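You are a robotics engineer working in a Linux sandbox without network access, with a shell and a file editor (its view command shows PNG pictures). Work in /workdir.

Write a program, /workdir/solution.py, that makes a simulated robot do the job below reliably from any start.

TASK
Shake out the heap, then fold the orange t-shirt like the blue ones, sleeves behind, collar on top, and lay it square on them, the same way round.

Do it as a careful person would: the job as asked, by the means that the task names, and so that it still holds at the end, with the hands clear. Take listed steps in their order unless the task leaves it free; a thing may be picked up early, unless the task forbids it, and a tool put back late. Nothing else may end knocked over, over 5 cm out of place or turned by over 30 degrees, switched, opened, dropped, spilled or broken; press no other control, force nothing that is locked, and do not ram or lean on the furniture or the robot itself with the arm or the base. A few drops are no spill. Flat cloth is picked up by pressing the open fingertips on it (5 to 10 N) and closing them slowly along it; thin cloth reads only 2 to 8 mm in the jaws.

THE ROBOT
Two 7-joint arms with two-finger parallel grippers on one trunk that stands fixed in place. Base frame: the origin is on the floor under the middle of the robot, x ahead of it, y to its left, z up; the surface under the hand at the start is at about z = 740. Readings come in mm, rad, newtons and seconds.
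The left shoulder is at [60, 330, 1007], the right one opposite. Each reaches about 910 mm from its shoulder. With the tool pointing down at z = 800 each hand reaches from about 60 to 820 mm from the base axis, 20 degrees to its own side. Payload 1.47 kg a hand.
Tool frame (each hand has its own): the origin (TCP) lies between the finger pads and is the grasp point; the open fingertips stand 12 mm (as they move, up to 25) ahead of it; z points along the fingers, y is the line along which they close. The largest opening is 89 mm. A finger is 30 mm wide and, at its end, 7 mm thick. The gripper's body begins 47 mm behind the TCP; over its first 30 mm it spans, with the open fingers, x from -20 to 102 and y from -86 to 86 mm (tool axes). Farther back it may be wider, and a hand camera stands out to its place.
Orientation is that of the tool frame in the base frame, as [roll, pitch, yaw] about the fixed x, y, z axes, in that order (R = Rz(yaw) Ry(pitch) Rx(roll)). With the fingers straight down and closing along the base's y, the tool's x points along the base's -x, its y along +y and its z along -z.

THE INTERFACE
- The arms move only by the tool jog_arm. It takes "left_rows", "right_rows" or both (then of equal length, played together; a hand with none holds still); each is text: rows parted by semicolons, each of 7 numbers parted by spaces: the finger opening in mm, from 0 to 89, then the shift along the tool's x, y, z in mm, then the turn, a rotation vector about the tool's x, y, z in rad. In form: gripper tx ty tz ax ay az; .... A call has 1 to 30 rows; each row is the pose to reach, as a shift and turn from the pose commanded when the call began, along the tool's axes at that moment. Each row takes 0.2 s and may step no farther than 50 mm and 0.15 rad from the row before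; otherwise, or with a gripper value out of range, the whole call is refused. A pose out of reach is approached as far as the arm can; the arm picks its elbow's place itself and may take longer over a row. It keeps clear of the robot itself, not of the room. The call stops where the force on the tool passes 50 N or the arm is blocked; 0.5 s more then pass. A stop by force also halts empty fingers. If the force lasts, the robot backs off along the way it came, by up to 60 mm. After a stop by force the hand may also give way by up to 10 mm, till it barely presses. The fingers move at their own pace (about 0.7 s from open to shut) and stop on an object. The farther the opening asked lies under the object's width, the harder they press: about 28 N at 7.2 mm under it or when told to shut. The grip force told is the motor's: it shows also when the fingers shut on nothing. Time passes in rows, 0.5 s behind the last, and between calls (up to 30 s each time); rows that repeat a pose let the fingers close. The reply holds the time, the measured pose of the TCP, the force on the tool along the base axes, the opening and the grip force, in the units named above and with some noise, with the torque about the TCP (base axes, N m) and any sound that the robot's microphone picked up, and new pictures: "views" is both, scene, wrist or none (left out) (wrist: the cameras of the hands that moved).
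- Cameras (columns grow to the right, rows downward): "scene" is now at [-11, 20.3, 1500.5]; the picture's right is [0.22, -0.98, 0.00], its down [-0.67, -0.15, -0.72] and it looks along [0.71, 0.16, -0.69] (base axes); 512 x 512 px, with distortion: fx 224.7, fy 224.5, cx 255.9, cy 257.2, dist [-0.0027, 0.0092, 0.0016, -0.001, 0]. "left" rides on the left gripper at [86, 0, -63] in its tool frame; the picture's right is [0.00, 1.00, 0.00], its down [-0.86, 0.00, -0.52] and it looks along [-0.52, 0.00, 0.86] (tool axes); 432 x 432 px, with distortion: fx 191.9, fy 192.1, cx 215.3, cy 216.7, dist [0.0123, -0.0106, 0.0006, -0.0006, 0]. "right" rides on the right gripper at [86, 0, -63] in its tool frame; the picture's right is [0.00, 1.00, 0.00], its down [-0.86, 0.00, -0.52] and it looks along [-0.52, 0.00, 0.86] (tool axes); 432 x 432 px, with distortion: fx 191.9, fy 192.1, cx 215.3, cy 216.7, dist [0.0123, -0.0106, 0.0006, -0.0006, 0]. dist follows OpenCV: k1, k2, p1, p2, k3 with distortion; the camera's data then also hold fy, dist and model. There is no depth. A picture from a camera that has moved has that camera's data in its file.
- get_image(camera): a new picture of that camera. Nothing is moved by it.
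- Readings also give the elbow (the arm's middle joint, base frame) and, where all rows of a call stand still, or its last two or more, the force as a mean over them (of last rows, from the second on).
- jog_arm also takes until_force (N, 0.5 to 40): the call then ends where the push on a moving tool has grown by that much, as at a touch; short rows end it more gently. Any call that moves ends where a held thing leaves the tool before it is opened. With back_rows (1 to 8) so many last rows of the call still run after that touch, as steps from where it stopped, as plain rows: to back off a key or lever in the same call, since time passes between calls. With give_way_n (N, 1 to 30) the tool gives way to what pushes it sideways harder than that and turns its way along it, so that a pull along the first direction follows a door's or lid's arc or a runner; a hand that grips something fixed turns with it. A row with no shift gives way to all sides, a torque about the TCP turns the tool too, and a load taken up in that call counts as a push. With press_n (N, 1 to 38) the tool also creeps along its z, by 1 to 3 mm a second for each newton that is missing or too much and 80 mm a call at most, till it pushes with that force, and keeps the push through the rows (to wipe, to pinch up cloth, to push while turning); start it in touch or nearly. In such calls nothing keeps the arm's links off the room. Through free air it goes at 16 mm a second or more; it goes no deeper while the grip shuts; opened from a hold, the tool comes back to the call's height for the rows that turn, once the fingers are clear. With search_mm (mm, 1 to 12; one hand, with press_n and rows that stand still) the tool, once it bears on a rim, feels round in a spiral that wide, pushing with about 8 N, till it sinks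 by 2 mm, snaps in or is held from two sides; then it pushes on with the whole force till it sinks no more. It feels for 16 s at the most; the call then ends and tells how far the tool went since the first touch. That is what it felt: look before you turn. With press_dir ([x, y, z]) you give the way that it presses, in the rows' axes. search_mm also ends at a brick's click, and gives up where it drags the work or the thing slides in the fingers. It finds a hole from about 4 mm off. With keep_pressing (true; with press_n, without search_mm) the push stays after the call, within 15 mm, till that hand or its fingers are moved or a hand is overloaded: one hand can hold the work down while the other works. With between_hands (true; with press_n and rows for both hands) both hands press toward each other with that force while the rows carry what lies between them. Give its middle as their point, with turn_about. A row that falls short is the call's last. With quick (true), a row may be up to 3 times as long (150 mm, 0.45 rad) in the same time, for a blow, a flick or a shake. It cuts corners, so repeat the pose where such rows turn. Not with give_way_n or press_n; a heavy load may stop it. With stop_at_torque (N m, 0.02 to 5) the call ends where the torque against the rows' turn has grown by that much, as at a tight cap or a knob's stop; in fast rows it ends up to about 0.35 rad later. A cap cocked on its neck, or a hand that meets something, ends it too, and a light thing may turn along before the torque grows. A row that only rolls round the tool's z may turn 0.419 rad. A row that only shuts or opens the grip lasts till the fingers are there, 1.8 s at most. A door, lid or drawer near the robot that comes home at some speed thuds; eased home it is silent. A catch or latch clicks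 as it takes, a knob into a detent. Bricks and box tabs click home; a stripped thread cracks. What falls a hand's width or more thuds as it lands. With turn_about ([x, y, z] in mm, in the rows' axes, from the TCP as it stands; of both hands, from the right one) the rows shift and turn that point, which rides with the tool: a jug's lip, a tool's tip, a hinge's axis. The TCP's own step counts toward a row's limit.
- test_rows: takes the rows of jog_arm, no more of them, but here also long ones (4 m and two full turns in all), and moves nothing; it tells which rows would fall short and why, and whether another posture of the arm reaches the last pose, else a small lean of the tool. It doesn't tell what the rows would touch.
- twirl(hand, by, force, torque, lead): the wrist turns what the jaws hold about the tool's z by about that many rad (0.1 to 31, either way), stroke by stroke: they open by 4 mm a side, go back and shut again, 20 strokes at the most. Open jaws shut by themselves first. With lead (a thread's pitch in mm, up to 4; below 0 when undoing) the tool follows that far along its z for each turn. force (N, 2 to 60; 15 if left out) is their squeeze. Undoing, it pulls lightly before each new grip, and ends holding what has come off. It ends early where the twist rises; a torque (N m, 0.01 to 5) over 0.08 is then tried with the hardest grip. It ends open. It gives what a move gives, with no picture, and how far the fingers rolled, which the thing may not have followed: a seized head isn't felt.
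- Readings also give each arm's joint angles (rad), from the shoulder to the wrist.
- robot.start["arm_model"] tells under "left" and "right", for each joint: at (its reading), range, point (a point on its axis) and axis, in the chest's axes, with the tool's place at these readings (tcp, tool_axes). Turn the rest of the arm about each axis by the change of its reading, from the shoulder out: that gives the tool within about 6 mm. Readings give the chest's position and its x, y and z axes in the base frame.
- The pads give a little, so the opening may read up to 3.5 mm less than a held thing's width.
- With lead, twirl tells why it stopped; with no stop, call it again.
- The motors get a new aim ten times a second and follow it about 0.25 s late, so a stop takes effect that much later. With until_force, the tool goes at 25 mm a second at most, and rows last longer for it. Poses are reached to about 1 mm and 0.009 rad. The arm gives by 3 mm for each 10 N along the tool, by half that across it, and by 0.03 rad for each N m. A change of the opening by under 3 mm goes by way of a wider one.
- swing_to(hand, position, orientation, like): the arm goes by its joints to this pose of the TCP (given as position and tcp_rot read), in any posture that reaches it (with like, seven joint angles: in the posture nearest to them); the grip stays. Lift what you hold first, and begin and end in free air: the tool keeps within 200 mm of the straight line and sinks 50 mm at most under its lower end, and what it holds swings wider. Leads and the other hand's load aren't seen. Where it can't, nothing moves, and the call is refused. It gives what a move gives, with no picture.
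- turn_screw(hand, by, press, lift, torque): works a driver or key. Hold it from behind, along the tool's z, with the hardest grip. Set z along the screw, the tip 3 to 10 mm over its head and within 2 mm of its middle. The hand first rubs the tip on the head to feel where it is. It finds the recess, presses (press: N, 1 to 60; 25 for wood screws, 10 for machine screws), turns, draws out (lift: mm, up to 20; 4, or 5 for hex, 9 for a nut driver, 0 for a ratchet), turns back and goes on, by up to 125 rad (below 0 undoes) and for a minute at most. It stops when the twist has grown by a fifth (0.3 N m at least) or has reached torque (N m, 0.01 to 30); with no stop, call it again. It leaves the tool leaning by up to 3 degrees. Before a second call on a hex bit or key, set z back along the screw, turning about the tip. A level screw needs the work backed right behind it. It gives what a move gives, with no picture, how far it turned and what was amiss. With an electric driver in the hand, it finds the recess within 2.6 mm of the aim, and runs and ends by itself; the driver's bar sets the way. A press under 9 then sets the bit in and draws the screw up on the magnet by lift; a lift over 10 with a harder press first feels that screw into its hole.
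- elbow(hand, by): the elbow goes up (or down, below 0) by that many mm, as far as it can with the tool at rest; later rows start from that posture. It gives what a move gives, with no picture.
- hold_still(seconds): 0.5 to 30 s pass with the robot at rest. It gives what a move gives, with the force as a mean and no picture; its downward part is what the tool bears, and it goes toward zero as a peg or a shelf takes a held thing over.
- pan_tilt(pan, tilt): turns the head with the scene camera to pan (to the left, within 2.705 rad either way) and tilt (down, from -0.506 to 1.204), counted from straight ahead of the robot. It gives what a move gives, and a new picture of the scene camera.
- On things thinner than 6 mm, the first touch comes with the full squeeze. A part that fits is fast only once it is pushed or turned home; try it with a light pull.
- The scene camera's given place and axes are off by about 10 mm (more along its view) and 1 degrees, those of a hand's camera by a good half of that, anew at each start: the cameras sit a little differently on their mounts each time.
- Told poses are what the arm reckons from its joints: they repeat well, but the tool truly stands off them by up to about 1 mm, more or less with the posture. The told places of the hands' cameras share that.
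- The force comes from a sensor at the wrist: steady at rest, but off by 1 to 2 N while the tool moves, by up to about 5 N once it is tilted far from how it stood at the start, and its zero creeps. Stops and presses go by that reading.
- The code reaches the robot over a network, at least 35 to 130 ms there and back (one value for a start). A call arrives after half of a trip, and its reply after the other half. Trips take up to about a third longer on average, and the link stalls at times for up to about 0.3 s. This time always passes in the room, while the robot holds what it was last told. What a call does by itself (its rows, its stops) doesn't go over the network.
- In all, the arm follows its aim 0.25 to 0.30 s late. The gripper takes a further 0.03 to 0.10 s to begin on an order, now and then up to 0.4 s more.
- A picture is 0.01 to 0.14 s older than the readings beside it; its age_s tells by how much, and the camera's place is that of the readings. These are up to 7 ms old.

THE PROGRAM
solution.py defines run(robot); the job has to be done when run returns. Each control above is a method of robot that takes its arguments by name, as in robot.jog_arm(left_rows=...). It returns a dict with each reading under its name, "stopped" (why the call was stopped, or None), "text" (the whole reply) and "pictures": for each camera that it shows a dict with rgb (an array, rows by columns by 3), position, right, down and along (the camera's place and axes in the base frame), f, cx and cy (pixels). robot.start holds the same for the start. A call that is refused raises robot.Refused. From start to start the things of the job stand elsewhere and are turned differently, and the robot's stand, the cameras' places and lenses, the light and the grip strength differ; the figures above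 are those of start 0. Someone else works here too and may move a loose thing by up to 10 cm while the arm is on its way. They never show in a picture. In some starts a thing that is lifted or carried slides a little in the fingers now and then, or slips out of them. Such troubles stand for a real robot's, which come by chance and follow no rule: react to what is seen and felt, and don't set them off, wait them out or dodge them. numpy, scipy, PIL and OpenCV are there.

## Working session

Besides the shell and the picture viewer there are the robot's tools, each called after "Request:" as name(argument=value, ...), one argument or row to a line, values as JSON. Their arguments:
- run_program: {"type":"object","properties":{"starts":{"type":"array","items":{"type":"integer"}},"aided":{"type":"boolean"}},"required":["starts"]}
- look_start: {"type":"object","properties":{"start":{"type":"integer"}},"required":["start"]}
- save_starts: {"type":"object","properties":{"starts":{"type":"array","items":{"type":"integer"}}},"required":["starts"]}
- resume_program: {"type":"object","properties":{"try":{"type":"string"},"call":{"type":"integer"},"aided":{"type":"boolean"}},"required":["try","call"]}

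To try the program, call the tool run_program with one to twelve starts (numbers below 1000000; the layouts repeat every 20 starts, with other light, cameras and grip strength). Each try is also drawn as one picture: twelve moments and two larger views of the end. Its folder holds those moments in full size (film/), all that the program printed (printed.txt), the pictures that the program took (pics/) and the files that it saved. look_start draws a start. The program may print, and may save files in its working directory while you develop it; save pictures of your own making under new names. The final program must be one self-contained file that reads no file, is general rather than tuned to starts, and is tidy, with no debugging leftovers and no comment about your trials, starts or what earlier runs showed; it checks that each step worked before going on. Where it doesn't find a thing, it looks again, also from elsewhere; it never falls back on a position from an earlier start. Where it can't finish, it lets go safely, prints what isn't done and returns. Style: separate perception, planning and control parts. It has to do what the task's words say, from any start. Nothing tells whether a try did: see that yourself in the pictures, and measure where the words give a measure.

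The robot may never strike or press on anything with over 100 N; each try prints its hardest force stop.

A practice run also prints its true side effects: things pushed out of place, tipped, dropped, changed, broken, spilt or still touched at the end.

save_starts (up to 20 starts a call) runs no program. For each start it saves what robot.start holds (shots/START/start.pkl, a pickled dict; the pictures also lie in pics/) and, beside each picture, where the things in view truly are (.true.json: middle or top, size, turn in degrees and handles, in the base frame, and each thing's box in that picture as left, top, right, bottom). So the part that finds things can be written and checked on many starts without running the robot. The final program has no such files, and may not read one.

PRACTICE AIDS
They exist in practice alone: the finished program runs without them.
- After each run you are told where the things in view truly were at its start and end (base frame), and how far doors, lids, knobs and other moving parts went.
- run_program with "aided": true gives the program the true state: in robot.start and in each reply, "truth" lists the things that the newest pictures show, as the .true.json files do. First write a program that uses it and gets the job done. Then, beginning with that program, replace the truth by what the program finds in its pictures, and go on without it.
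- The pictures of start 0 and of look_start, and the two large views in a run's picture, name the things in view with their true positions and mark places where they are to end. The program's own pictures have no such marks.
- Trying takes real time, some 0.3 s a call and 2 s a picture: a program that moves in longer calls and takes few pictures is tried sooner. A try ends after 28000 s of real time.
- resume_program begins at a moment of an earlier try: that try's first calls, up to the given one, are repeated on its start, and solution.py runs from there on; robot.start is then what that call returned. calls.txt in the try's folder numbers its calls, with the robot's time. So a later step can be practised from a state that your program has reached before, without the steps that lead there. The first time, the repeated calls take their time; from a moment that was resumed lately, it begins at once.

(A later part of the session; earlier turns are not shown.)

```bash
cd /workdir && cat src/h_task.py; cat dev/hooks.py; cat dev/go.sh; cat dev/full.py; ls dev
```

```text
# ---------------------------------------------------------------------------------------
# The job
# ---------------------------------------------------------------------------------------

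class Job:
    def __init__(self, robot):
        self.hands = Hands(robot)
        self.arms = self.hands.arms
        self.lane = 100.0
        self.heaps = 0

    def prepare(self):
        """Calibrate, and choose a lane on the table that is clear of the pile."""
        if self.hands.table is None:
            self.hands.calibrate()
        self.lane = max(100.0, self.spot_pile()[:, 1].max() + 300)

    def spot_pile(self):
        self.hands.park(*HANDS)
        for pan in (0.0, -0.5, 0.5):
            rgb, seen = rectify(self.hands.glance(pan), TABLE_Z + 35)
            blue = MAP_XY[largest_blob(ndimage.binary_opening(is_blue(rgb) & seen, iterations=2))]
            if len(blue) * CELL ** 2 > 15000:
                return blue
        raise Setback('the pile is nowhere to be seen')

    def measure_pile(self):
        middle = self.spot_pile().mean(0)
        views = [self.hands.look(middle + [0, aside], 440, 'right') for aside in (-90, 90)]
        height = pile_height(views)
        piles = [] if height is None else [find_pile(view, height) for view in views]
        if not piles or None in piles:
            raise Setback('the pile is not wholly in view')
        ends = [np.mean([pile.frame.world((0, v * pile.length)) for pile in piles], 0) for v in (0, 1)]
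        return Pile(Frame(ends[0], heading(ends[1] - ends[0])), np.mean([pile.width for pile in piles]),
                    distance(*ends), height)

    def survey(self):
        """Find the shirt with the head's camera, then look at it from above."""
        self.hands.park(*HANDS)
        for pan in (0.0, -0.5, 0.5):
            scene = self.hands.glance(pan)
            top = TopView([scene])
            if top.area > 8000:
                return TopView([self.hands.look((top.points.min(0) + top.points.max(0)) / 2), scene])
        raise Setback('the shirt is nowhere to be seen')

    # -- shaking out --------------------------------------------------------------------

    def shake_and_trail(self, hand, low):
        """Shake the shirt by one point, then draw it out to the left with its lowest point trailing."""
        high = Goal((500, 0, TABLE_Z + 630), SIDE[hand] * np.pi)
        tip = self.arms.state[hand][:3]
        self.hands.carry({hand: [Goal(tip + [0, 0, 130]), high]}, step=80)
        dip = Goal(np.add(high.tip, [0, 0, -95]))
        self.hands.carry({hand: [dip, high, dip, high, dip] + [high] * 4}, step=100)
        self.hands.carry({hand: [Goal((500, 610 - low, TABLE_Z + low))]})

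    def pinch_trailing_end(self, hand):
        scene = self.hands.glance()
        rough = TopView([scene]).extreme(np.array([0, -1.0]))
        self.arms.move({hand: [Goal(at(rough - [40, 20], TABLE_Z + 190), SIDE[hand] * np.pi, 60, (0.25, 0))]},
                       step=120)
        top = TopView([self.hands.view(hand)])
        self.hands.pinch({hand: tip_grasp(top, top.extreme(np.array([0, -1.0]), rough, 120))})

    def hang_heap(self, top):
        """Go from lowest point to lowest point, to two corners that are far apart."""
        hand, grasp = plan_heap_grasp(top, self.hands.table, self.heaps)
        self.heaps += 1
        self.hands.pinch({hand: grasp})
        self.shake_and_trail(hand, 200 if hand == 'left' else 330)
        self.hands.open(*HANDS)
        self.hands.park(*HANDS)
        self.pinch_trailing_end('left')
        self.shake_and_trail('left', 250)
        self.pinch_trailing_end('right')
        span = Span(self.hands)
        span.width = 380
        span.go((470, self.lane + 40, 1150, 0), step=60)
        return span

    def hang_by_cuffs(self, grasps):
        self.hands.pinch(grasps)
        span = Span(self.hands)
        span.width = min(span.width - 30, 410)
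        span.go((*span.middle[:2], TABLE_Z + 120, span.angle), (470, self.lane + 40, 1190, 0), step=60)
        return span

    def hang_by_hem(self, grasps):
        self.hands.pinch(grasps)
        span = Span(self.hands)
        span.width = min(span.width, 300) - 10
        span.go((*span.middle[:2], TABLE_Z + 200, span.angle), (500, self.lane, 1260, 0), step=60)
        span.tighten(430, 45)
        note('hem', span.width + 45)
        return span

    def shake_and_lay(self, span):
        span.tighten(580, 15)
        span.shake()
        y, end = self.lane + 40, np.interp(span.width, [500, 550], [750, 700])
        span.go((295, y, 1160, 0), (295, y, 1160, 0), (end - 90, y, 795, 0), (end, y, 780, 0))
        self.hands.open(*HANDS)

    def change_hands(self, span):
        """Put the hem down pointing away from the robot, and take each corner with the other hand."""
        turned = np.pi / 2
        span.go((545, 160, 1230, turned), (545, 160, TABLE_Z + 235, turned), (545, -40, TABLE_Z + 22, turned))
        corners = [self.arms.state[hand][:2].copy() for hand in HANDS]
        self.hands.let_go({hand: np.array([0, -1.0]) for hand in HANDS})
        self.hands.open(*HANDS)
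        top = TopView([self.hands.look((545, 0), 400)])
        corners = [top.extreme(np.array([way, -1.0]), corner) for way, corner in zip((-1, 1), corners)]
        self.hands.park(*HANDS)
        return self.hang_by_hem(plan_hem_grasps(top, corners, -turned, (np.pi, -np.pi)))

    def lay_face_down(self, span):
        """Lay the shirt out by its hem, which stays in the hands; returns its frame."""
        hem, face_up, changed = np.array([840, self.lane]), False, False
        for _ in range(5):
            span.width = min(span.width, HEM_SPAN)
            span.shake()
            if not changed and (face_up or shows_print(TopView([self.hands.glance()], TABLE_Z + 150))):
                span, face_up, changed = self.change_hands(span), False, True
                continue
            span.go(*[(350, self.lane, 1260, 0)] * 2)
            span.go((390, self.lane, 1200, 0), (770, self.lane, 830, 0), (*hem, 800, 0), step=110)
            top = TopView([self.hands.glance()])
            frame, face_up = find_laid_out(top, hem), shows_print(top)
            if frame is not None and not face_up:
                return frame
            span.go((600, self.lane, 1050, 0), (500, self.lane, 1260, 0), step=60)
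        self.shake_and_lay(span)
        raise Setback('the shirt does not lie flat')

    def spread(self):
        """Lift and lay the shirt by ever better corners, until it can be laid out by its hem."""
        for _ in range(4):
            top = self.survey()
            lie = recognise(top)
            note('lie', lie, top.area)
            self.hands.park(*HANDS)
            grasps = lie and {'hem': plan_hem_grasps, 'cuffs': plan_cuff_grasps}[lie.kind](top, lie.corners)
            if not grasps or not all(can_pinch(*item, self.hands.table) for item in grasps.items()):
                span = self.hang_heap(top)
            elif lie.kind == 'cuffs':
                span = self.hang_by_cuffs(grasps)
            else:
                span = self.hang_by_hem(grasps)
                if 260 < span.width < 350:
                    return self.lay_face_down(span)
            self.shake_and_lay(span)
        raise Setback('the shirt does not shake out')

    # -- folding ------------------------------------------------------------------------

    def fold_in_half(self, frame):
        half = Span(self.hands).width / 2
        self.hands.turn_over({hand: (at(frame.world((SIDE[hand] * half, 28)), TABLE_Z + 18),
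                                     self.arms.state[hand][3] + frame.angle) for hand in HANDS}, tilt=0.24)
        self.hands.let_go({hand: -frame.v for hand in HANDS}, opening=18)
        self.hands.open(*HANDS)
        top = TopView([self.hands.look(frame.world((0, 120)), 380)])
        frame, length = find_half_folded(top, frame)
        note('half', frame.origin, frame.angle, length)
        if abs(length - HEM[1] / 2) > 22:
            raise Setback('the fold in half is askew')
        return frame, top

    def fold_side(self, hand, frame, top):
        side = SIDE[hand]
        grasp = plan_side_grasp(top, frame, side)
        self.hands.park(OTHER[hand])
        held = frame.local(self.hands.pinch({hand: grasp})[hand])
        note('side', held)
        end = at(frame.world((2 * side * CREASE - held[0], held[1])), TABLE_Z + 28)
        self.hands.turn_over({hand: (end, self.arms.state[hand][3])}, rise=0.35, tilt=0.5)
        self.hands.let_go({hand: grasp.inward}, opening=18)
        self.hands.open(hand)

    def fold(self, frame):
        frame, top = self.fold_in_half(frame)
        self.fold_side('left', frame, top)
        self.fold_side('right', frame, TopView([self.hands.look(frame.world((0, 120)), 380, 'right')]))
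        return frame

    # -- stacking -----------------------------------------------------------------------

    def pick_up(self, top, packet):
        """Hang the packet by both ends of its fold; returns how each hand holds it."""
        grasps = plan_packet_grasps(top, packet)
        self.hands.park(*HANDS)
        self.hands.pinch({'right': grasps['right']})
        self.hands.carry({'right': [Goal(self.arms.state['right'][:3] + [0, 0, 6], lean=packet.frame.u * 0.45)]})
        self.arms.move({'left': [Goal(at(grasps['left'].edge + packet.frame.u * 70, 900), grasps['left'].yaw, 50)]}, step=120)
        self.hands.pinch({'left': grasps['left']})
        across = {hand: packet.frame.local(grasp.edge)[0] for hand, grasp in grasps.items()}
        held = packet.length - PACKET_GRIP
        self.hands.carry(plan_packet_way(packet.frame, across, [
            (held - back, TABLE_Z + up, 0) for back, up in ((10, 40), (90, 150), (170, held), (190, held + 75))]),
            step=35)
        return across

    def lay_on(self, pile, packet, across):
        """Lay the hanging packet on the pile, collar first, which turns it face up."""
        half, hang = packet.length / 2, packet.length - PACKET_GRIP + 5
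        target = Frame(pile.frame.world((0, pile.length / 2 + 6)), wrap(pile.frame.angle + np.pi))
        short = plan_shortfall(Frame(target.world((0, half + 5)), target.angle), across, pile.top + hang)
        note('short', short, self.hands.robot.n)
        if short > 12: raise Setback('far')
        self.hands.carry(plan_packet_way(target, across, [(half + 5, pile.top + hang + up, 0) for up in (30, 28, 26)]), step=35)
        self.hands.glance(-0.5)
        self.hands.carry(plan_packet_way(target, across, [(v, pile.top + up, lean) for v, up, lean in (
            (half, hang + 3, 0), (half - 0.45 * hang, 0.62 * hang, 0),
            (PACKET_GRIP - half + 25, 45, 0.2), (PACKET_GRIP - half, 24, 0.28))]), step=25)
        self.hands.let_go({hand: -target.v for hand in HANDS}, opening=30, slide=40)
        self.hands.open(*HANDS)

    def stack(self, frame):
        pile = self.measure_pile()
        top = TopView([self.hands.look(frame.world((0, 120)), 380)], TABLE_Z + 12)
        packet = find_packet(top, frame.angle)
        note('pile', pile.frame.origin, pile.frame.angle, np.array(pile[1:]), 'packet', frame.local(packet.frame.origin), packet.frame.angle - frame.angle, *packet[1:])
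        self.lay_on(pile, packet, self.pick_up(top, packet))
        top = TopView([self.hands.look(pile.frame.world((0, pile.length / 2)), 400, 'right')], pile.top + 14)
        laid = find_packet(top, pile.frame.angle)
        note('final', pile.frame.local(laid.frame.world([(0, 0), (0, laid.length)])).ravel(), wrap(laid.frame.angle - pile.frame.angle), *laid[1:], top.print.sum())
        self.hands.park(*HANDS)

    def put_down(self):
        """Lower whatever is still held onto the table, and let go of it."""
        held = [hand for hand in HANDS if self.hands.holds(hand) and self.arms.tip(hand)[2] > TABLE_Z + 130]
        self.hands.open(*[hand for hand in HANDS if hand not in held])
        if held:
            self.hands.park(*[hand for hand in HANDS if hand not in held])
            shift = (550, self.lane) - np.mean([self.arms.state[hand][:2] for hand in held], 0)
            self.arms.move({hand: [Goal(at(self.arms.state[hand][:2] + shift, z))
                                   for z in (self.arms.state[hand][2], TABLE_Z + 100)] for hand in held})
            self.hands.open(*held)


def do_job(job, attempts):
    for _ in range(attempts):
        try:
            job.prepare()
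            job.stack(job.fold(job.spread()))
            return
        except Setback as setback:
            print(f'Setback: {setback}.')
            note('SETBACK', setback)
            job.put_down()
    job.hands.park(*HANDS)
    print('Not done: the orange t-shirt is not folded on the pile.')


import pickle, time, os, builtins
def log(*a):
    with open('log.txt','a') as f: builtins.print(*a,file=f)
np.set_printoptions(suppress=True,precision=1,linewidth=200)
STD=('time_s','left_','right_','chest','head','left joints','right joints','truth')
class Spy:
    def __init__(s,r): s.r=r; s.start=r.start; s.Refused=r.Refused; s.n=0; s.t0=time.time(); s.hands=None; s.tee=None; s.truth=None
    def __getattr__(s,name):
        f=getattr(s.r,name)
        def call(**k):
            rep=f(**k); s.n+=1
            import sys
            fr=sys._getframe(1);st=[]
            while fr and len(st)<4:
                if fr.f_code.co_name not in('move','view','glance','carry','<listcomp>','<dictcomp>'): st.append(fr.f_code.co_name)
                if fr.f_code.co_name=='run': break
                fr=fr.f_back
            if name=='get_image':
                c=k['camera'];s.truth=rep.get('truth')
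                pickle.dump(dict(rep['pictures'][c],name=c,truth=rep.get('truth'),fix=s.hands.fixes[c] if s.hands else np.zeros(6),tag='/'.join(st)),open(f'{s.n:03d}_{c}.pkl','wb'))
                t=[t for t in rep.get('truth') or [] if 'orange' in t['name']]
                s.tee=t[0] if t else s.tee
                log(s.n,'pic',c,'/'.join(st[:3]),*([t[0]['own_corners'],t[0]['neck'],t[0]['lies_open']] if t else []))
            elif 'left_position' in rep:
                def tip(h): return np.round(np.array(rep[h+'_position'])+Rotation.from_euler('xyz',rep[h+'_tcp_rot']).apply([0,0,25])).astype(int).tolist()
                log(s.n,f"[{time.time()-s.t0:.0f}s sim {rep['time_s']:.1f}]",'/'.join(st[:3]),*[f"{h[0]}:{tip(h)} w{rep[h+'_width']} F{rep[h+'_ft_force']} j{np.array(rep[h+'_joint angles'])}" for h in HANDS if name!='jog_arm' or h+'_rows' in k],*[x[:140] for x in rep['text'].split('\n') if not x.startswith(STD)])
            else: log(s.n,name,rep['text'][:400])
            return rep
        return call
def dev_hands(robot,cached=True):
    spy=Spy(robot);hands=Hands(spy);spy.hands=hands
    pic=robot.get_image(camera='scene')['pictures']['scene'];spy.n+=1
    fn=f"/workdir/dev/cal/{pic['f']:.2f}_{pic['cx']:.2f}.pkl"
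    if cached and os.path.exists(fn): hands.fixes,hands.table=pickle.load(open(fn,'rb'))
    else:
        hands.calibrate()
        try: pickle.dump((hands.fixes,hands.table),open(fn,'wb'))
        except Exception as e: log('nosave',e)
    log('cal',hands.table,{k:np.r_[v[:3]*1000,v[3:]] for k,v in hands.fixes.items()})
    return hands
def note(*a): log('NOTE',*[round(float(x),3) if isinstance(x,float) else x for x in a])
def dev_job(robot,cached=True):
    job=Job(robot);job.hands=dev_hands(robot,cached);job.arms=job.hands.arms
    return job
cd /workdir; cat src/*.py dev/hooks.py dev/$1.py > solution.py; python3 -m pyflakes solution.py 2>/dev/null | head; python3 -c "import solution"; date
def run(robot):
    do_job(dev_job(robot),1)
cal
calib.py
carry.py
core.py
e1.py
e10.py
e11.py
e12.py
e13.py
e14.py
e15.py
e16.py
e17.py
e2.py
e20.py
e21.py
e22.py
e23.py
e24.py
e25.py
e3.py
e4.py
e5.py
e6.py
e7.py
e8.py
e9.py
fake.py
fake2.py
full.py
go.sh
hooks.py
kin.py
lay.py
lg.sh
lib0.py
lib1.py
mont.py
neck.py
piles.py
raw.py
rec.py
t_cal.py
topview.py
tpile.py
tv.py
v1.py
v2.py
v3.py
v4.py
```

```bash
cd /workdir && cat dev/e25.py; cat dev/fake.py; cat dev/fake2.py; cat dev/piles.py; cat dev/tpile.py; cat dev/lg.sh; cat dev/tv.py
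```

```text
OVER,SINK=55,30
def lay_on(self, pile, packet, across):
    half, hang = packet.length / 2, packet.length - 4
    target = Frame(pile.frame.world((0, pile.length / 2)), wrap(pile.frame.angle + np.pi))
    way=lambda *st: plan_packet_way(target, across, [(v, pile.top + up, lean) for v, up, lean in st])
    note('short',plan_shortfall(Frame(target.world((0, half + OVER)), target.angle), across, pile.top + hang))
    def neck(tag):
        self.hands.view('right');e=self.hands.robot.tee
        note(tag,'neck',np.round(target.local(e['neck'][:2])),'z',e['neck'][2]-pile.top,'hem,cuffs',np.round(target.local(np.array(e['own_corners'])[:,:2])).ravel())
    self.hands.carry(way((half+OVER-40,hang+30,0),(half+OVER,hang+25,0),(half+OVER,hang-SINK,0)),step=30)
    neck('hang')
    self.hands.carry(way((half-30,hang-SINK-15,0),(half-0.5*hang,0.58*hang,0)),step=25)
    neck('mid')
    self.hands.carry(way((53 - half, 45, 0.2), (26 - half, 24, 0.28)), step=25)
    self.hands.let_go({hand: -target.v for hand in HANDS}, opening=30, slide=40)
    self.hands.open(*HANDS)
Job.lay_on=lay_on
def run(robot):
    job=dev_job(robot);job.stack(Frame((391.4,87.5),0.041))
# dry run of solution.py: kinematic robot, scripted pictures
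import pickle,sys,os,json,numpy as np,cv2
from scipy.spatial.transform import Rotation as Rot
sys.path.insert(0,'/workdir');sys.path.insert(0,'/workdir/dev')
import solution as S
IK=os.environ.get('IK')
if IK: import kin
class Fake:
    class Refused(Exception): pass
    def __init__(s,i=0):
        s.start=pickle.load(open(f'/workdir/shots/{i}/start.pkl','rb'));s.s=dict(s.start);s.n=0;s.prints=int(os.environ.get('PRINT',1));s.last=''
        t=json.load(open(f'/workdir/shots/{i}/pics/000_scene.true.json'))['things'];p=max([q for q in t if 'folded' in q['name']],key=lambda q:q['centre'][2])
        s.pile=S.Frame(p['centre'][:2],np.radians(p['yaw']+90));s.lane=max(100,s.pile.world([(107,122),(107,-122)])[:,1].max()+300)
    def rep(s): return dict(s.s,text='',stopped=None)
    def pan_tilt(s,**k): return s.rep()
    def hold_still(s,**k): return s.rep()
    def swing_to(s,hand,position,orientation,like):
        s.s[hand+'_position']=position;s.s[hand+'_tcp_rot']=orientation
        if IK:
            R=Rot.from_euler('xyz',orientation);s.s[hand+'_joint angles']=list(kin.ik(hand,np.array(position)+R.apply([0,0,25]),R,like)[0])
        return s.rep()
    def world(s):
        f=sys._getframe();st=[]
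        while f: st.append(f.f_code.co_name);f=f.f_back
        R=lambda a,b,c,d:np.array([(a,c),(b,c),(b,d),(a,d)],float);P=list(S.patterns());pr=None;L=s.lane
        if 'survey' in st and s.last!='survey': s.n+=1
        s.last='survey' if 'survey' in st else ''
        if 'change_hands' in st: poly=R(395,695,-60,200)
        elif 'stack' in st or 'place' in st: poly=R(410,655,L-106,L+106)
        elif 'fold' in st: poly=S.Frame((410,L),0).world(S.SHIRT.clip(-999,[999,242]))
        elif 'lay_face_down' in st and 'hang_by_hem' not in st:
            poly=S.Frame((410,L),0).world(S.SHIRT)
            if s.prints: s.prints-=1;pr=R(520,600,L-50,L+50)
        elif 'pinch_trailing_end' in st: poly=np.array([(500,80),(560,300),(440,300)],float)
        elif s.n<=1: poly=np.array([(420,20),(600,60),(560,190),(430,170)],float)
        elif s.n==2: poly=S.Frame((490,L+170),-0.85).world(P[-2][0])
        else: poly=S.Frame((850,L+40),np.pi).world(P[1][0])
        return poly,pr
    def get_image(s,camera):
        p=dict(s.start['pictures'][camera])
        if camera!='scene':
            R=Rot.from_euler('xyz',s.s[camera+'_tcp_rot']);p.update(position=np.array(s.s[camera+'_position'])+R.apply([86,0,-63]),right=R.apply([0,1,0]),down=R.apply([-0.855,0,-0.518]),along=R.apply([-0.518,0,0.855]))
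        v=S.View(camera,p);im=np.zeros_like(p['rgb']);im[:]=(60,110,80)
        def fill(P,z,c):
            P=np.vstack([np.linspace(a,b,20) for a,b in zip(P,np.roll(P,-1,0))]);cv2.fillPoly(im,[v.project(np.c_[P,np.full(len(P),z)]).round().astype(np.int32)],c)
        fill(s.pile.world([(-122,-107),(-122,107),(122,107),(122,-107)])[:, :],776,(50,80,160)) if 0 else None
        fill(s.pile.world([(-107,-118),(-107,118),(107,118),(107,-118)]),776,(50,80,160));fill(s.pile.world([(-52,-65),(-52,-10),(52,-10),(52,-65)]),780,(220,220,220))
        poly,pr=s.world();fill(poly,744,(200,110,50))
        if pr is not None: fill(pr,744,(220,220,220))
        p['rgb']=im
        return dict(s.rep(),pictures={camera:p})
    def jog_arm(s,**k):
        f=3 if k.get('quick') else 1;txt=''
        for h in('left','right'):
            if h+'_rows' not in k: continue
            rows=np.array([[float(v) for v in r.split()] for r in k[h+'_rows'].split(';')]);assert len(rows)<=30
            pp=np.zeros(3);pr=Rot.identity();R0=Rot.from_euler('xyz',s.s[h+'_tcp_rot']);q=np.array(s.s[h+'_joint angles'])
            if 'until_force' in k: rows=rows[:max(1,len(rows)*3//5)]
            for r in rows:
                R=Rot.from_rotvec(r[4:]);assert np.linalg.norm(r[1:4]-pp)<=50*f,('step',r);assert (pr.inv()*R).magnitude()<=0.15*f,('turn',(pr.inv()*R).magnitude());assert 0<=r[0]<=89
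                pp=r[1:4];pr=R
                if IK:
                    q,e=kin.ik(h,np.array(s.s[h+'_position'])+R0.apply(pp)+(R0*R).apply([0,0,25]),R0*R,q,12);lim=np.array(kin.M[h]['range'])
                    if e>0.01 or (q<lim[:,0]).any() or (q>lim[:,1]).any() or q[5]<0.1: txt=f'!!! {h} {q.round(2)} e{e:.3f}'
            s.s[h+'_joint angles']=list(q)
            s.s[h+'_position']=list(np.array(s.s[h+'_position'])+R0.apply(pp));s.s[h+'_tcp_rot']=list((R0*pr).as_euler('xyz'));s.s[h+'_width']=max(rows[-1,0],4)
        s.s['time_s']+=len(rows)*.2+.6
        return dict(s.rep(),text=txt,stopped='force' if 'until_force' in k else None)
if __name__=='__main__':
    os.system('rm -rf /tmp/f');os.makedirs('/tmp/f');os.chdir('/tmp/f')
    def cal(self): self.table=np.array([296,1090,-693,505.])
    S.Hands.calibrate=cal
    f=Fake(int(sys.argv[1]));j=S.Job(f);spy=S.Spy(f);j.hands=S.Hands(spy);spy.hands=j.hands;j.arms=j.hands.arms
    S.do_job(j,1)
# dry run of solution.py: kinematic robot, scripted pictures
import pickle,sys,os,json,numpy as np,cv2
from scipy.spatial.transform import Rotation as Rot
sys.path.insert(0,'/workdir');sys.path.insert(0,'/workdir/dev')
import solution as S
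IK=os.environ.get('IK')
if IK: import kin
class Fake:
    class Refused(Exception): pass
    def __init__(s,i=0):
        s.start=pickle.load(open(f'/workdir/shots/{i}/start.pkl','rb'));s.s=dict(s.start);s.n=0;s.prints=int(os.environ.get('PRINT',1));s.last=''
        t=json.load(open(f'/workdir/shots/{i}/pics/000_scene.true.json'))['things'];p=max([q for q in t if 'folded' in q['name']],key=lambda q:q['centre'][2])
        s.pile=S.Frame(p['centre'][:2],np.radians(p['yaw']+90));s.lane=max(100,s.pile.world([(107,122),(107,-122)])[:,1].max()+300)
    def rep(s): return dict(s.s,text='',stopped=None)
    def pan_tilt(s,**k): return s.rep()
    def hold_still(s,**k): return s.rep()
    def swing_to(s,hand,position,orientation,like):
        s.s[hand+'_position']=position;s.s[hand+'_tcp_rot']=orientation
        if IK:
            R=Rot.from_euler('xyz',orientation);s.s[hand+'_joint angles']=list(kin.ik(hand,np.array(position)+R.apply([0,0,25]),R,like)[0])
        return s.rep()
    def world(s):
        f=sys._getframe();st=[]
        while f: st.append(f.f_code.co_name);f=f.f_back
        R=lambda a,b,c,d:np.array([(a,c),(b,c),(b,d),(a,d)],float);P=list(S.patterns());pr=None;L=s.lane
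        if 'survey' in st and s.last!='survey': s.n+=1
        s.last='survey' if 'survey' in st else ''
        if 'change_hands' in st: poly=R(395,695,-60,200)
        elif 'stack' in st or 'place' in st: poly=R(410,655,L-106,L+106)
        elif 'fold' in st: poly=S.Frame((410,L),0).world(S.SHIRT.clip(-999,[999,242]))
        elif 'lay_face_down' in st and 'hang_by_hem' not in st:
            poly=S.Frame((410,L),0).world(S.SHIRT)
            if s.prints: s.prints-=1;pr=R(520,600,L-50,L+50)
        elif 'pinch_trailing_end' in st: poly=np.array([(500,80),(560,300),(440,300)],float)
        elif s.n<=1: poly=np.array([(420,20),(600,60),(560,190),(430,170)],float)
        elif s.n==2: poly=S.Frame((490,L+170),-0.85).world(P[-2][0])
        else: poly=S.Frame((850,L+40),np.pi).world(P[1][0])
        return poly,pr
    def get_image(s,camera):
        p=dict(s.start['pictures'][camera])
        if camera!='scene':
            R=Rot.from_euler('xyz',s.s[camera+'_tcp_rot']);p.update(position=np.array(s.s[camera+'_position'])+R.apply([86,0,-63]),right=R.apply([0,1,0]),down=R.apply([-0.855,0,-0.518]),along=R.apply([-0.518,0,0.855]))
        v=S.View(camera,p);im=np.zeros_like(p['rgb']);im[:]=(60,110,80)
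        def fill(P,z,c):
            P=np.vstack([np.linspace(a,b,20) for a,b in zip(P,np.roll(P,-1,0))]);cv2.fillPoly(im,[v.project(np.c_[P,np.full(len(P),z)]).round().astype(np.int32)],c)
        fill(s.pile.world([(-122,-107),(-122,107),(122,107),(122,-107)])[:, :],776,(50,80,160)) if 0 else None
        fill(s.pile.world([(-107,-118),(-107,118),(107,118),(107,-118)]),776,(50,80,160));fill(s.pile.world([(-52,-65),(-52,-10),(52,-10),(52,-65)]),780,(220,220,220))
        poly,pr=s.world();fill(poly,744,(200,110,50))
        if pr is not None: fill(pr,744,(220,220,220))
        p['rgb']=im
        return dict(s.rep(),pictures={camera:p})
    def jog_arm(s,**k):
        f=3 if k.get('quick') else 1;txt=''
        for h in('left','right'):
            if h+'_rows' not in k: continue
            rows=np.array([[float(v) for v in r.split()] for r in k[h+'_rows'].split(';')]);assert len(rows)<=30
            pp=np.zeros(3);pr=Rot.identity();R0=Rot.from_euler('xyz',s.s[h+'_tcp_rot']);q=np.array(s.s[h+'_joint angles'])
            if 'until_force' in k: rows=rows[:max(1,len(rows)*3//5)]
            for r in rows:
                R=Rot.from_rotvec(r[4:]);assert np.linalg.norm(r[1:4]-pp)<=50*f,('step',r);assert (pr.inv()*R).magnitude()<=0.15*f,('turn',(pr.inv()*R).magnitude());assert 0<=r[0]<=89
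                pp=r[1:4];pr=R
                if IK:
                    q,e=kin.ik(h,np.array(s.s[h+'_position'])+R0.apply(pp)+(R0*R).apply([0,0,25]),R0*R,q,12);lim=np.array(kin.M[h]['range'])
                    if e>0.01 or (q<lim[:,0]).any() or (q>lim[:,1]).any() or q[5]<0.1: txt=f'!!! {h} {q.round(2)} e{e:.3f}'
            s.s[h+'_joint angles']=list(q)
            s.s[h+'_position']=list(np.array(s.s[h+'_position'])+R0.apply(pp));s.s[h+'_tcp_rot']=list((R0*pr).as_euler('xyz'));s.s[h+'_width']=max(rows[-1,0],4)
        s.s['time_s']+=len(rows)*.2+.6
        return dict(s.rep(),text=txt,stopped='force' if 'until_force' in k else None)
if __name__=='__main__':
    os.system('rm -rf /tmp/f');os.makedirs('/tmp/f');os.chdir('/tmp/f')
    def cal(self): self.table=np.array([296,1090,-693,505.])
    S.Hands.calibrate=cal
    f=Fake(int(sys.argv[1]));j=S.Job(f);spy=S.Spy(f);j.hands=S.Hands(spy);spy.hands=j.hands;j.arms=j.hands.arms
    j.hands.calibrate();j.hands.robot.tee=dict(neck=[0,0,0],own_corners=[[0,0,0]]*4);S.Spy.tee=property(lambda s:dict(neck=[0,0,0],own_corners=[[0,0,0]]*4),lambda s,v:None);j.stack(S.Frame((410,100),0))
from core import *
import json
def true_piles():
    out={}
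    for i in range(20):
        t=sum([json.load(open(f))['things'] for f in glob.glob(f'/workdir/shots/{i}/pics/*.true.json')],[])
        P=[q for q in t if 'folded' in q['name']]
        if not P:
            for f in glob.glob(f'/workdir/runs/*start1?{i%10}/*.pkl'):
                if int(f.split('start')[1][:3])%20==i: P+=[q for q in load(f).truth if 'folded' in q['name']]
                if len(P)>1: break
        P.sort(key=lambda q:-q['centre'][2]);out[i]=[Frame(p['centre'][:2],np.radians(p['yaw']+90)) for p in (P[0],P[-1])]
    return out
if __name__=='__main__':
  for i,(T,L) in true_piles().items():
    d=lambda a,b,o=55:distance(at(T.world((76+a,125+o-b)),1005),SHOULDERS['left'])
    def first(f):
        for t in range(0,400,4):
            if f(t): return t
    R=900
    print(i,T.origin,round(np.degrees(T.angle)),'lower',T.local(L.origin),round(np.degrees(L.angle-T.angle)),'d',round(d(0,0)),round(d(0,0,30)),'u only',first(lambda t:d(t,0)<R),'v only',first(lambda t:d(0,t)<R),'max y',T.world([(107,122),(107,-122)])[:,1].max().round(),'near x',T.world((0,-122))[0].round(),'u after v to 410',first(lambda t:d(t,max(0,(T.world((0,-122))[0]-410)/T.v[0]))<R))
from core import *
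for r in sorted(glob.glob('../runs/02[2-9]*')+glob.glob('../runs/03*')):
    V=[load(f) for f in sorted(glob.glob(r+'/*right.pkl'))]
    M=[v for v in V if 'measure_pile' in v.tag]
    for k in range(0,len(M)-1,2):
        vs=M[k:k+2];p=find_pile(vs,is_blue)
        t=max([t for t in vs[0].truth if 'folded' in t['name']],key=lambda t:t['centre'][2]);T=Frame(t['centre'][:2],np.radians(t['yaw']+90))
        if p: print(r[8:],T.local(p.frame.origin),round(np.degrees(wrap(p.frame.angle-T.angle)),1),np.array(p[1:4]),p.print,round(bulge(p),1),round(cv2.contourArea(p.outline.astype(np.float32))/p.width/p.length,3))
# compact log
cut -c1-400 $1/log.txt | grep -v -E '^cal|pic |park/|look/' | sed -E 's/\[[0-9]+s sim//; s/ +/ /g; s/\/run//' | if [ -z "$J" ]; then sed -E 's/ j\[[^]]*\]//g'; else cat; fi | if [ -z "$F" ]; then sed -E 's/ F\[[^]]*\]//g'; else cat; fi | cut -c1-230
# tv.py cols scale files... ; env BOX, Z, TAG (filter), RAW=size, FIT=1
from core import *
box=eval(os.environ.get('BOX','250,900,-220,430'));z=float(os.environ.get('Z',744));ims=[]
for f in sys.argv[3:]:
    v=load(f)
    if not any(v.tag.startswith(t) for t in os.environ.get('TAG','').split(',')): continue
    lab=f.split('runs/')[-1][:-4].replace('start','')
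    if os.environ.get('RAW'):
        n=int(os.environ['RAW']);im=cv2.resize(v.rgb,(n,n),interpolation=cv2.INTER_CUBIC);cv2.putText(im,lab,(4,14),0,0.42,(255,255,0));ims.append(im);continue
    b=box
    if os.environ.get('AUTO'):
        t=TopView([v],z);m=(t.points.max(0)+t.points.min(0))/2 if t.area else (550,100);r=float(os.environ['AUTO']);b=(m[0]-r,m[0]+r,m[1]-r,m[1]+r)
    c=Canvas(v,b,float(sys.argv[2]),z,lab);c.truth(v)
    if os.environ.get('FIT'):
        t=TopView([v],z);c.poly(t.outline,(0,0,0));fr,s=fit_outline(t.cloth,SHIRT,np.arange(0,6.28,0.17));c.poly(fr.world(SHIRT));print(lab,fr.origin,round(fr.angle,2),round(s,3),t.print.sum())
    ims.append(c.im)
sheet(ims,int(sys.argv[1]))
```

```bash
cd /workdir && ls runs | tail -30; cat runs/030*/printed.txt | tail -20; sh dev/lg.sh runs/030_start147 | tail -40; cat dev/kin.py | head -60
```

```text
021_start114
021_start115
021_start116
021_start117
021_start118
021_start119
021_start120
021_start122
021_start126
021_start131
022_start140
022_start141
022_start142
022_start143
022_start144
022_start145
022_start146
022_start147
022_start148
022_start149
022_start151
022_start157
023_start147
024_start147
025_start147
026_start147
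027_start147
028_start140
029_start140
030_start147
3 171.0] spot_pile/measure_pile/stack l:[398, 399, 1049] w39.5 r:[400, -399, 1051] w40.1
NOTE pile [ 594.1 -391.7] -2.949 [209.2 231.1 776.4] packet [-0.1 4.3] -0.02 216.986 253.656 0.96
14 182.2] pinch_once/pinch/pick_up r:[642, 20, 805] w55.3
16 184.1] pinch_once/pinch/pick_up r:[645, 20, 750] w55.3
17 186.4] pinch_once/pinch/pick_up r:[619, 20, 748] w7.2
18 187.8] pick_up/stack r:[618, 19, 754] w6.8
19 190.1] pick_up/stack l:[647, 240, 902] w49.6
20 191.1] pinch_once/pinch/pick_up l:[643, 170, 811] w54.7
22 193.2] pinch_once/pinch/pick_up l:[643, 167, 751] w54.7
23 195.3] pinch_once/pinch/pick_up l:[617, 166, 750] w6.1
24 199.1] pick_up/stack l:[421, 165, 1032] w5.1 r:[425, 17, 1033] w4.4
NOTE short 0
25 204.9] lay_on/stack l:[642, -303, 994] w5.1 r:[671, -449, 996] w4.4
NOTE hang neck [ -0. 167.] z -23.395 hem,cuffs [ 19. 135. -34. 164. 8. 140. 17. 133.]
27 208.1] lay_on/stack l:[465, -338, 919] w4.8 r:[495, -483, 921] w4.4
NOTE mid neck [-14. 140.] z -28.395 hem,cuffs [ 22. 66. -40. 100. 12. 44. 38. -15.]
29 210.5] lay_on/stack l:[364, -358, 799] w4.8 r:[394, -503, 801] w4.4
30 212.9] let_go/lay_on/stack l:[316, -366, 841] w30.0 r:[344, -513, 845] w29.6
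31 214.3] open/lay_on/stack l:[315, -365, 894] w40.1 r:[344, -512, 899] w39.5
32 215.4] open/lay_on/stack l:[315, -367, 896] w40.1 r:[344, -512, 900] w39.5
NOTE final [ -7.5 -3.4 -2.5 246.6] 0.02 213.687 250.022 0.955 1230
from core import *
M=pickle.load(open('/workdir/shots/12/start.pkl','rb'))['arm_model']
def fk(h,q):
    m=M[h];R=Rotation.identity();t=np.zeros(3)
    for a,p,d in zip(m['axis'],m['point'],np.array(q)-m['at']):
        r=Rotation.from_rotvec(unit(a)*d);t=R.apply(np.array(p)-r.apply(p))+t;R=R*r
    T=R*Rotation.from_matrix(np.array(m['tool_axes']).T)
    return R.apply(m['tcp'])+t+[0,0,1007]+T.apply([0,0,25]),T
def ik(h,p,R,q,n=60):
    q=np.array(q,float)
    def err(q):
        a,T=fk(h,q);return np.r_[(p-a)/300,(R*T.inv()).as_rotvec()]
    for _ in range(n):
        e=err(q)
        if np.linalg.norm(e)<1e-4: break
        J=np.array([(e-err(q+1e-5*d))/1e-5 for d in np.eye(7)]).T
        dq=J.T@np.linalg.solve(J@J.T+1e-3*np.eye(6),e);q+=dq/max(1,abs(dq).max()/0.2)
    return q,np.linalg.norm(err(q))
if __name__=='__main__':
    np.set_printoptions(precision=2)
    for z in (760,800,900,1000):
        for d in (250,300,350,400,450,500,550,600):
            q=[0,-0.3,0,2.2,0,1,0];r=[]
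            for l in (0,0.2,0.4,0.6,0.8):
                q,e=ik('left',np.array([60+d,330,z]),Rotation.from_rotvec([0,-l,0])*Rotation.from_euler('z',np.pi)*DOWNWARD,q);r.append(f'{q[5]:5.2f}/{q[3]:.1f}' if e<1e-3 else '   x    ')
            print(z,d,*r)
```

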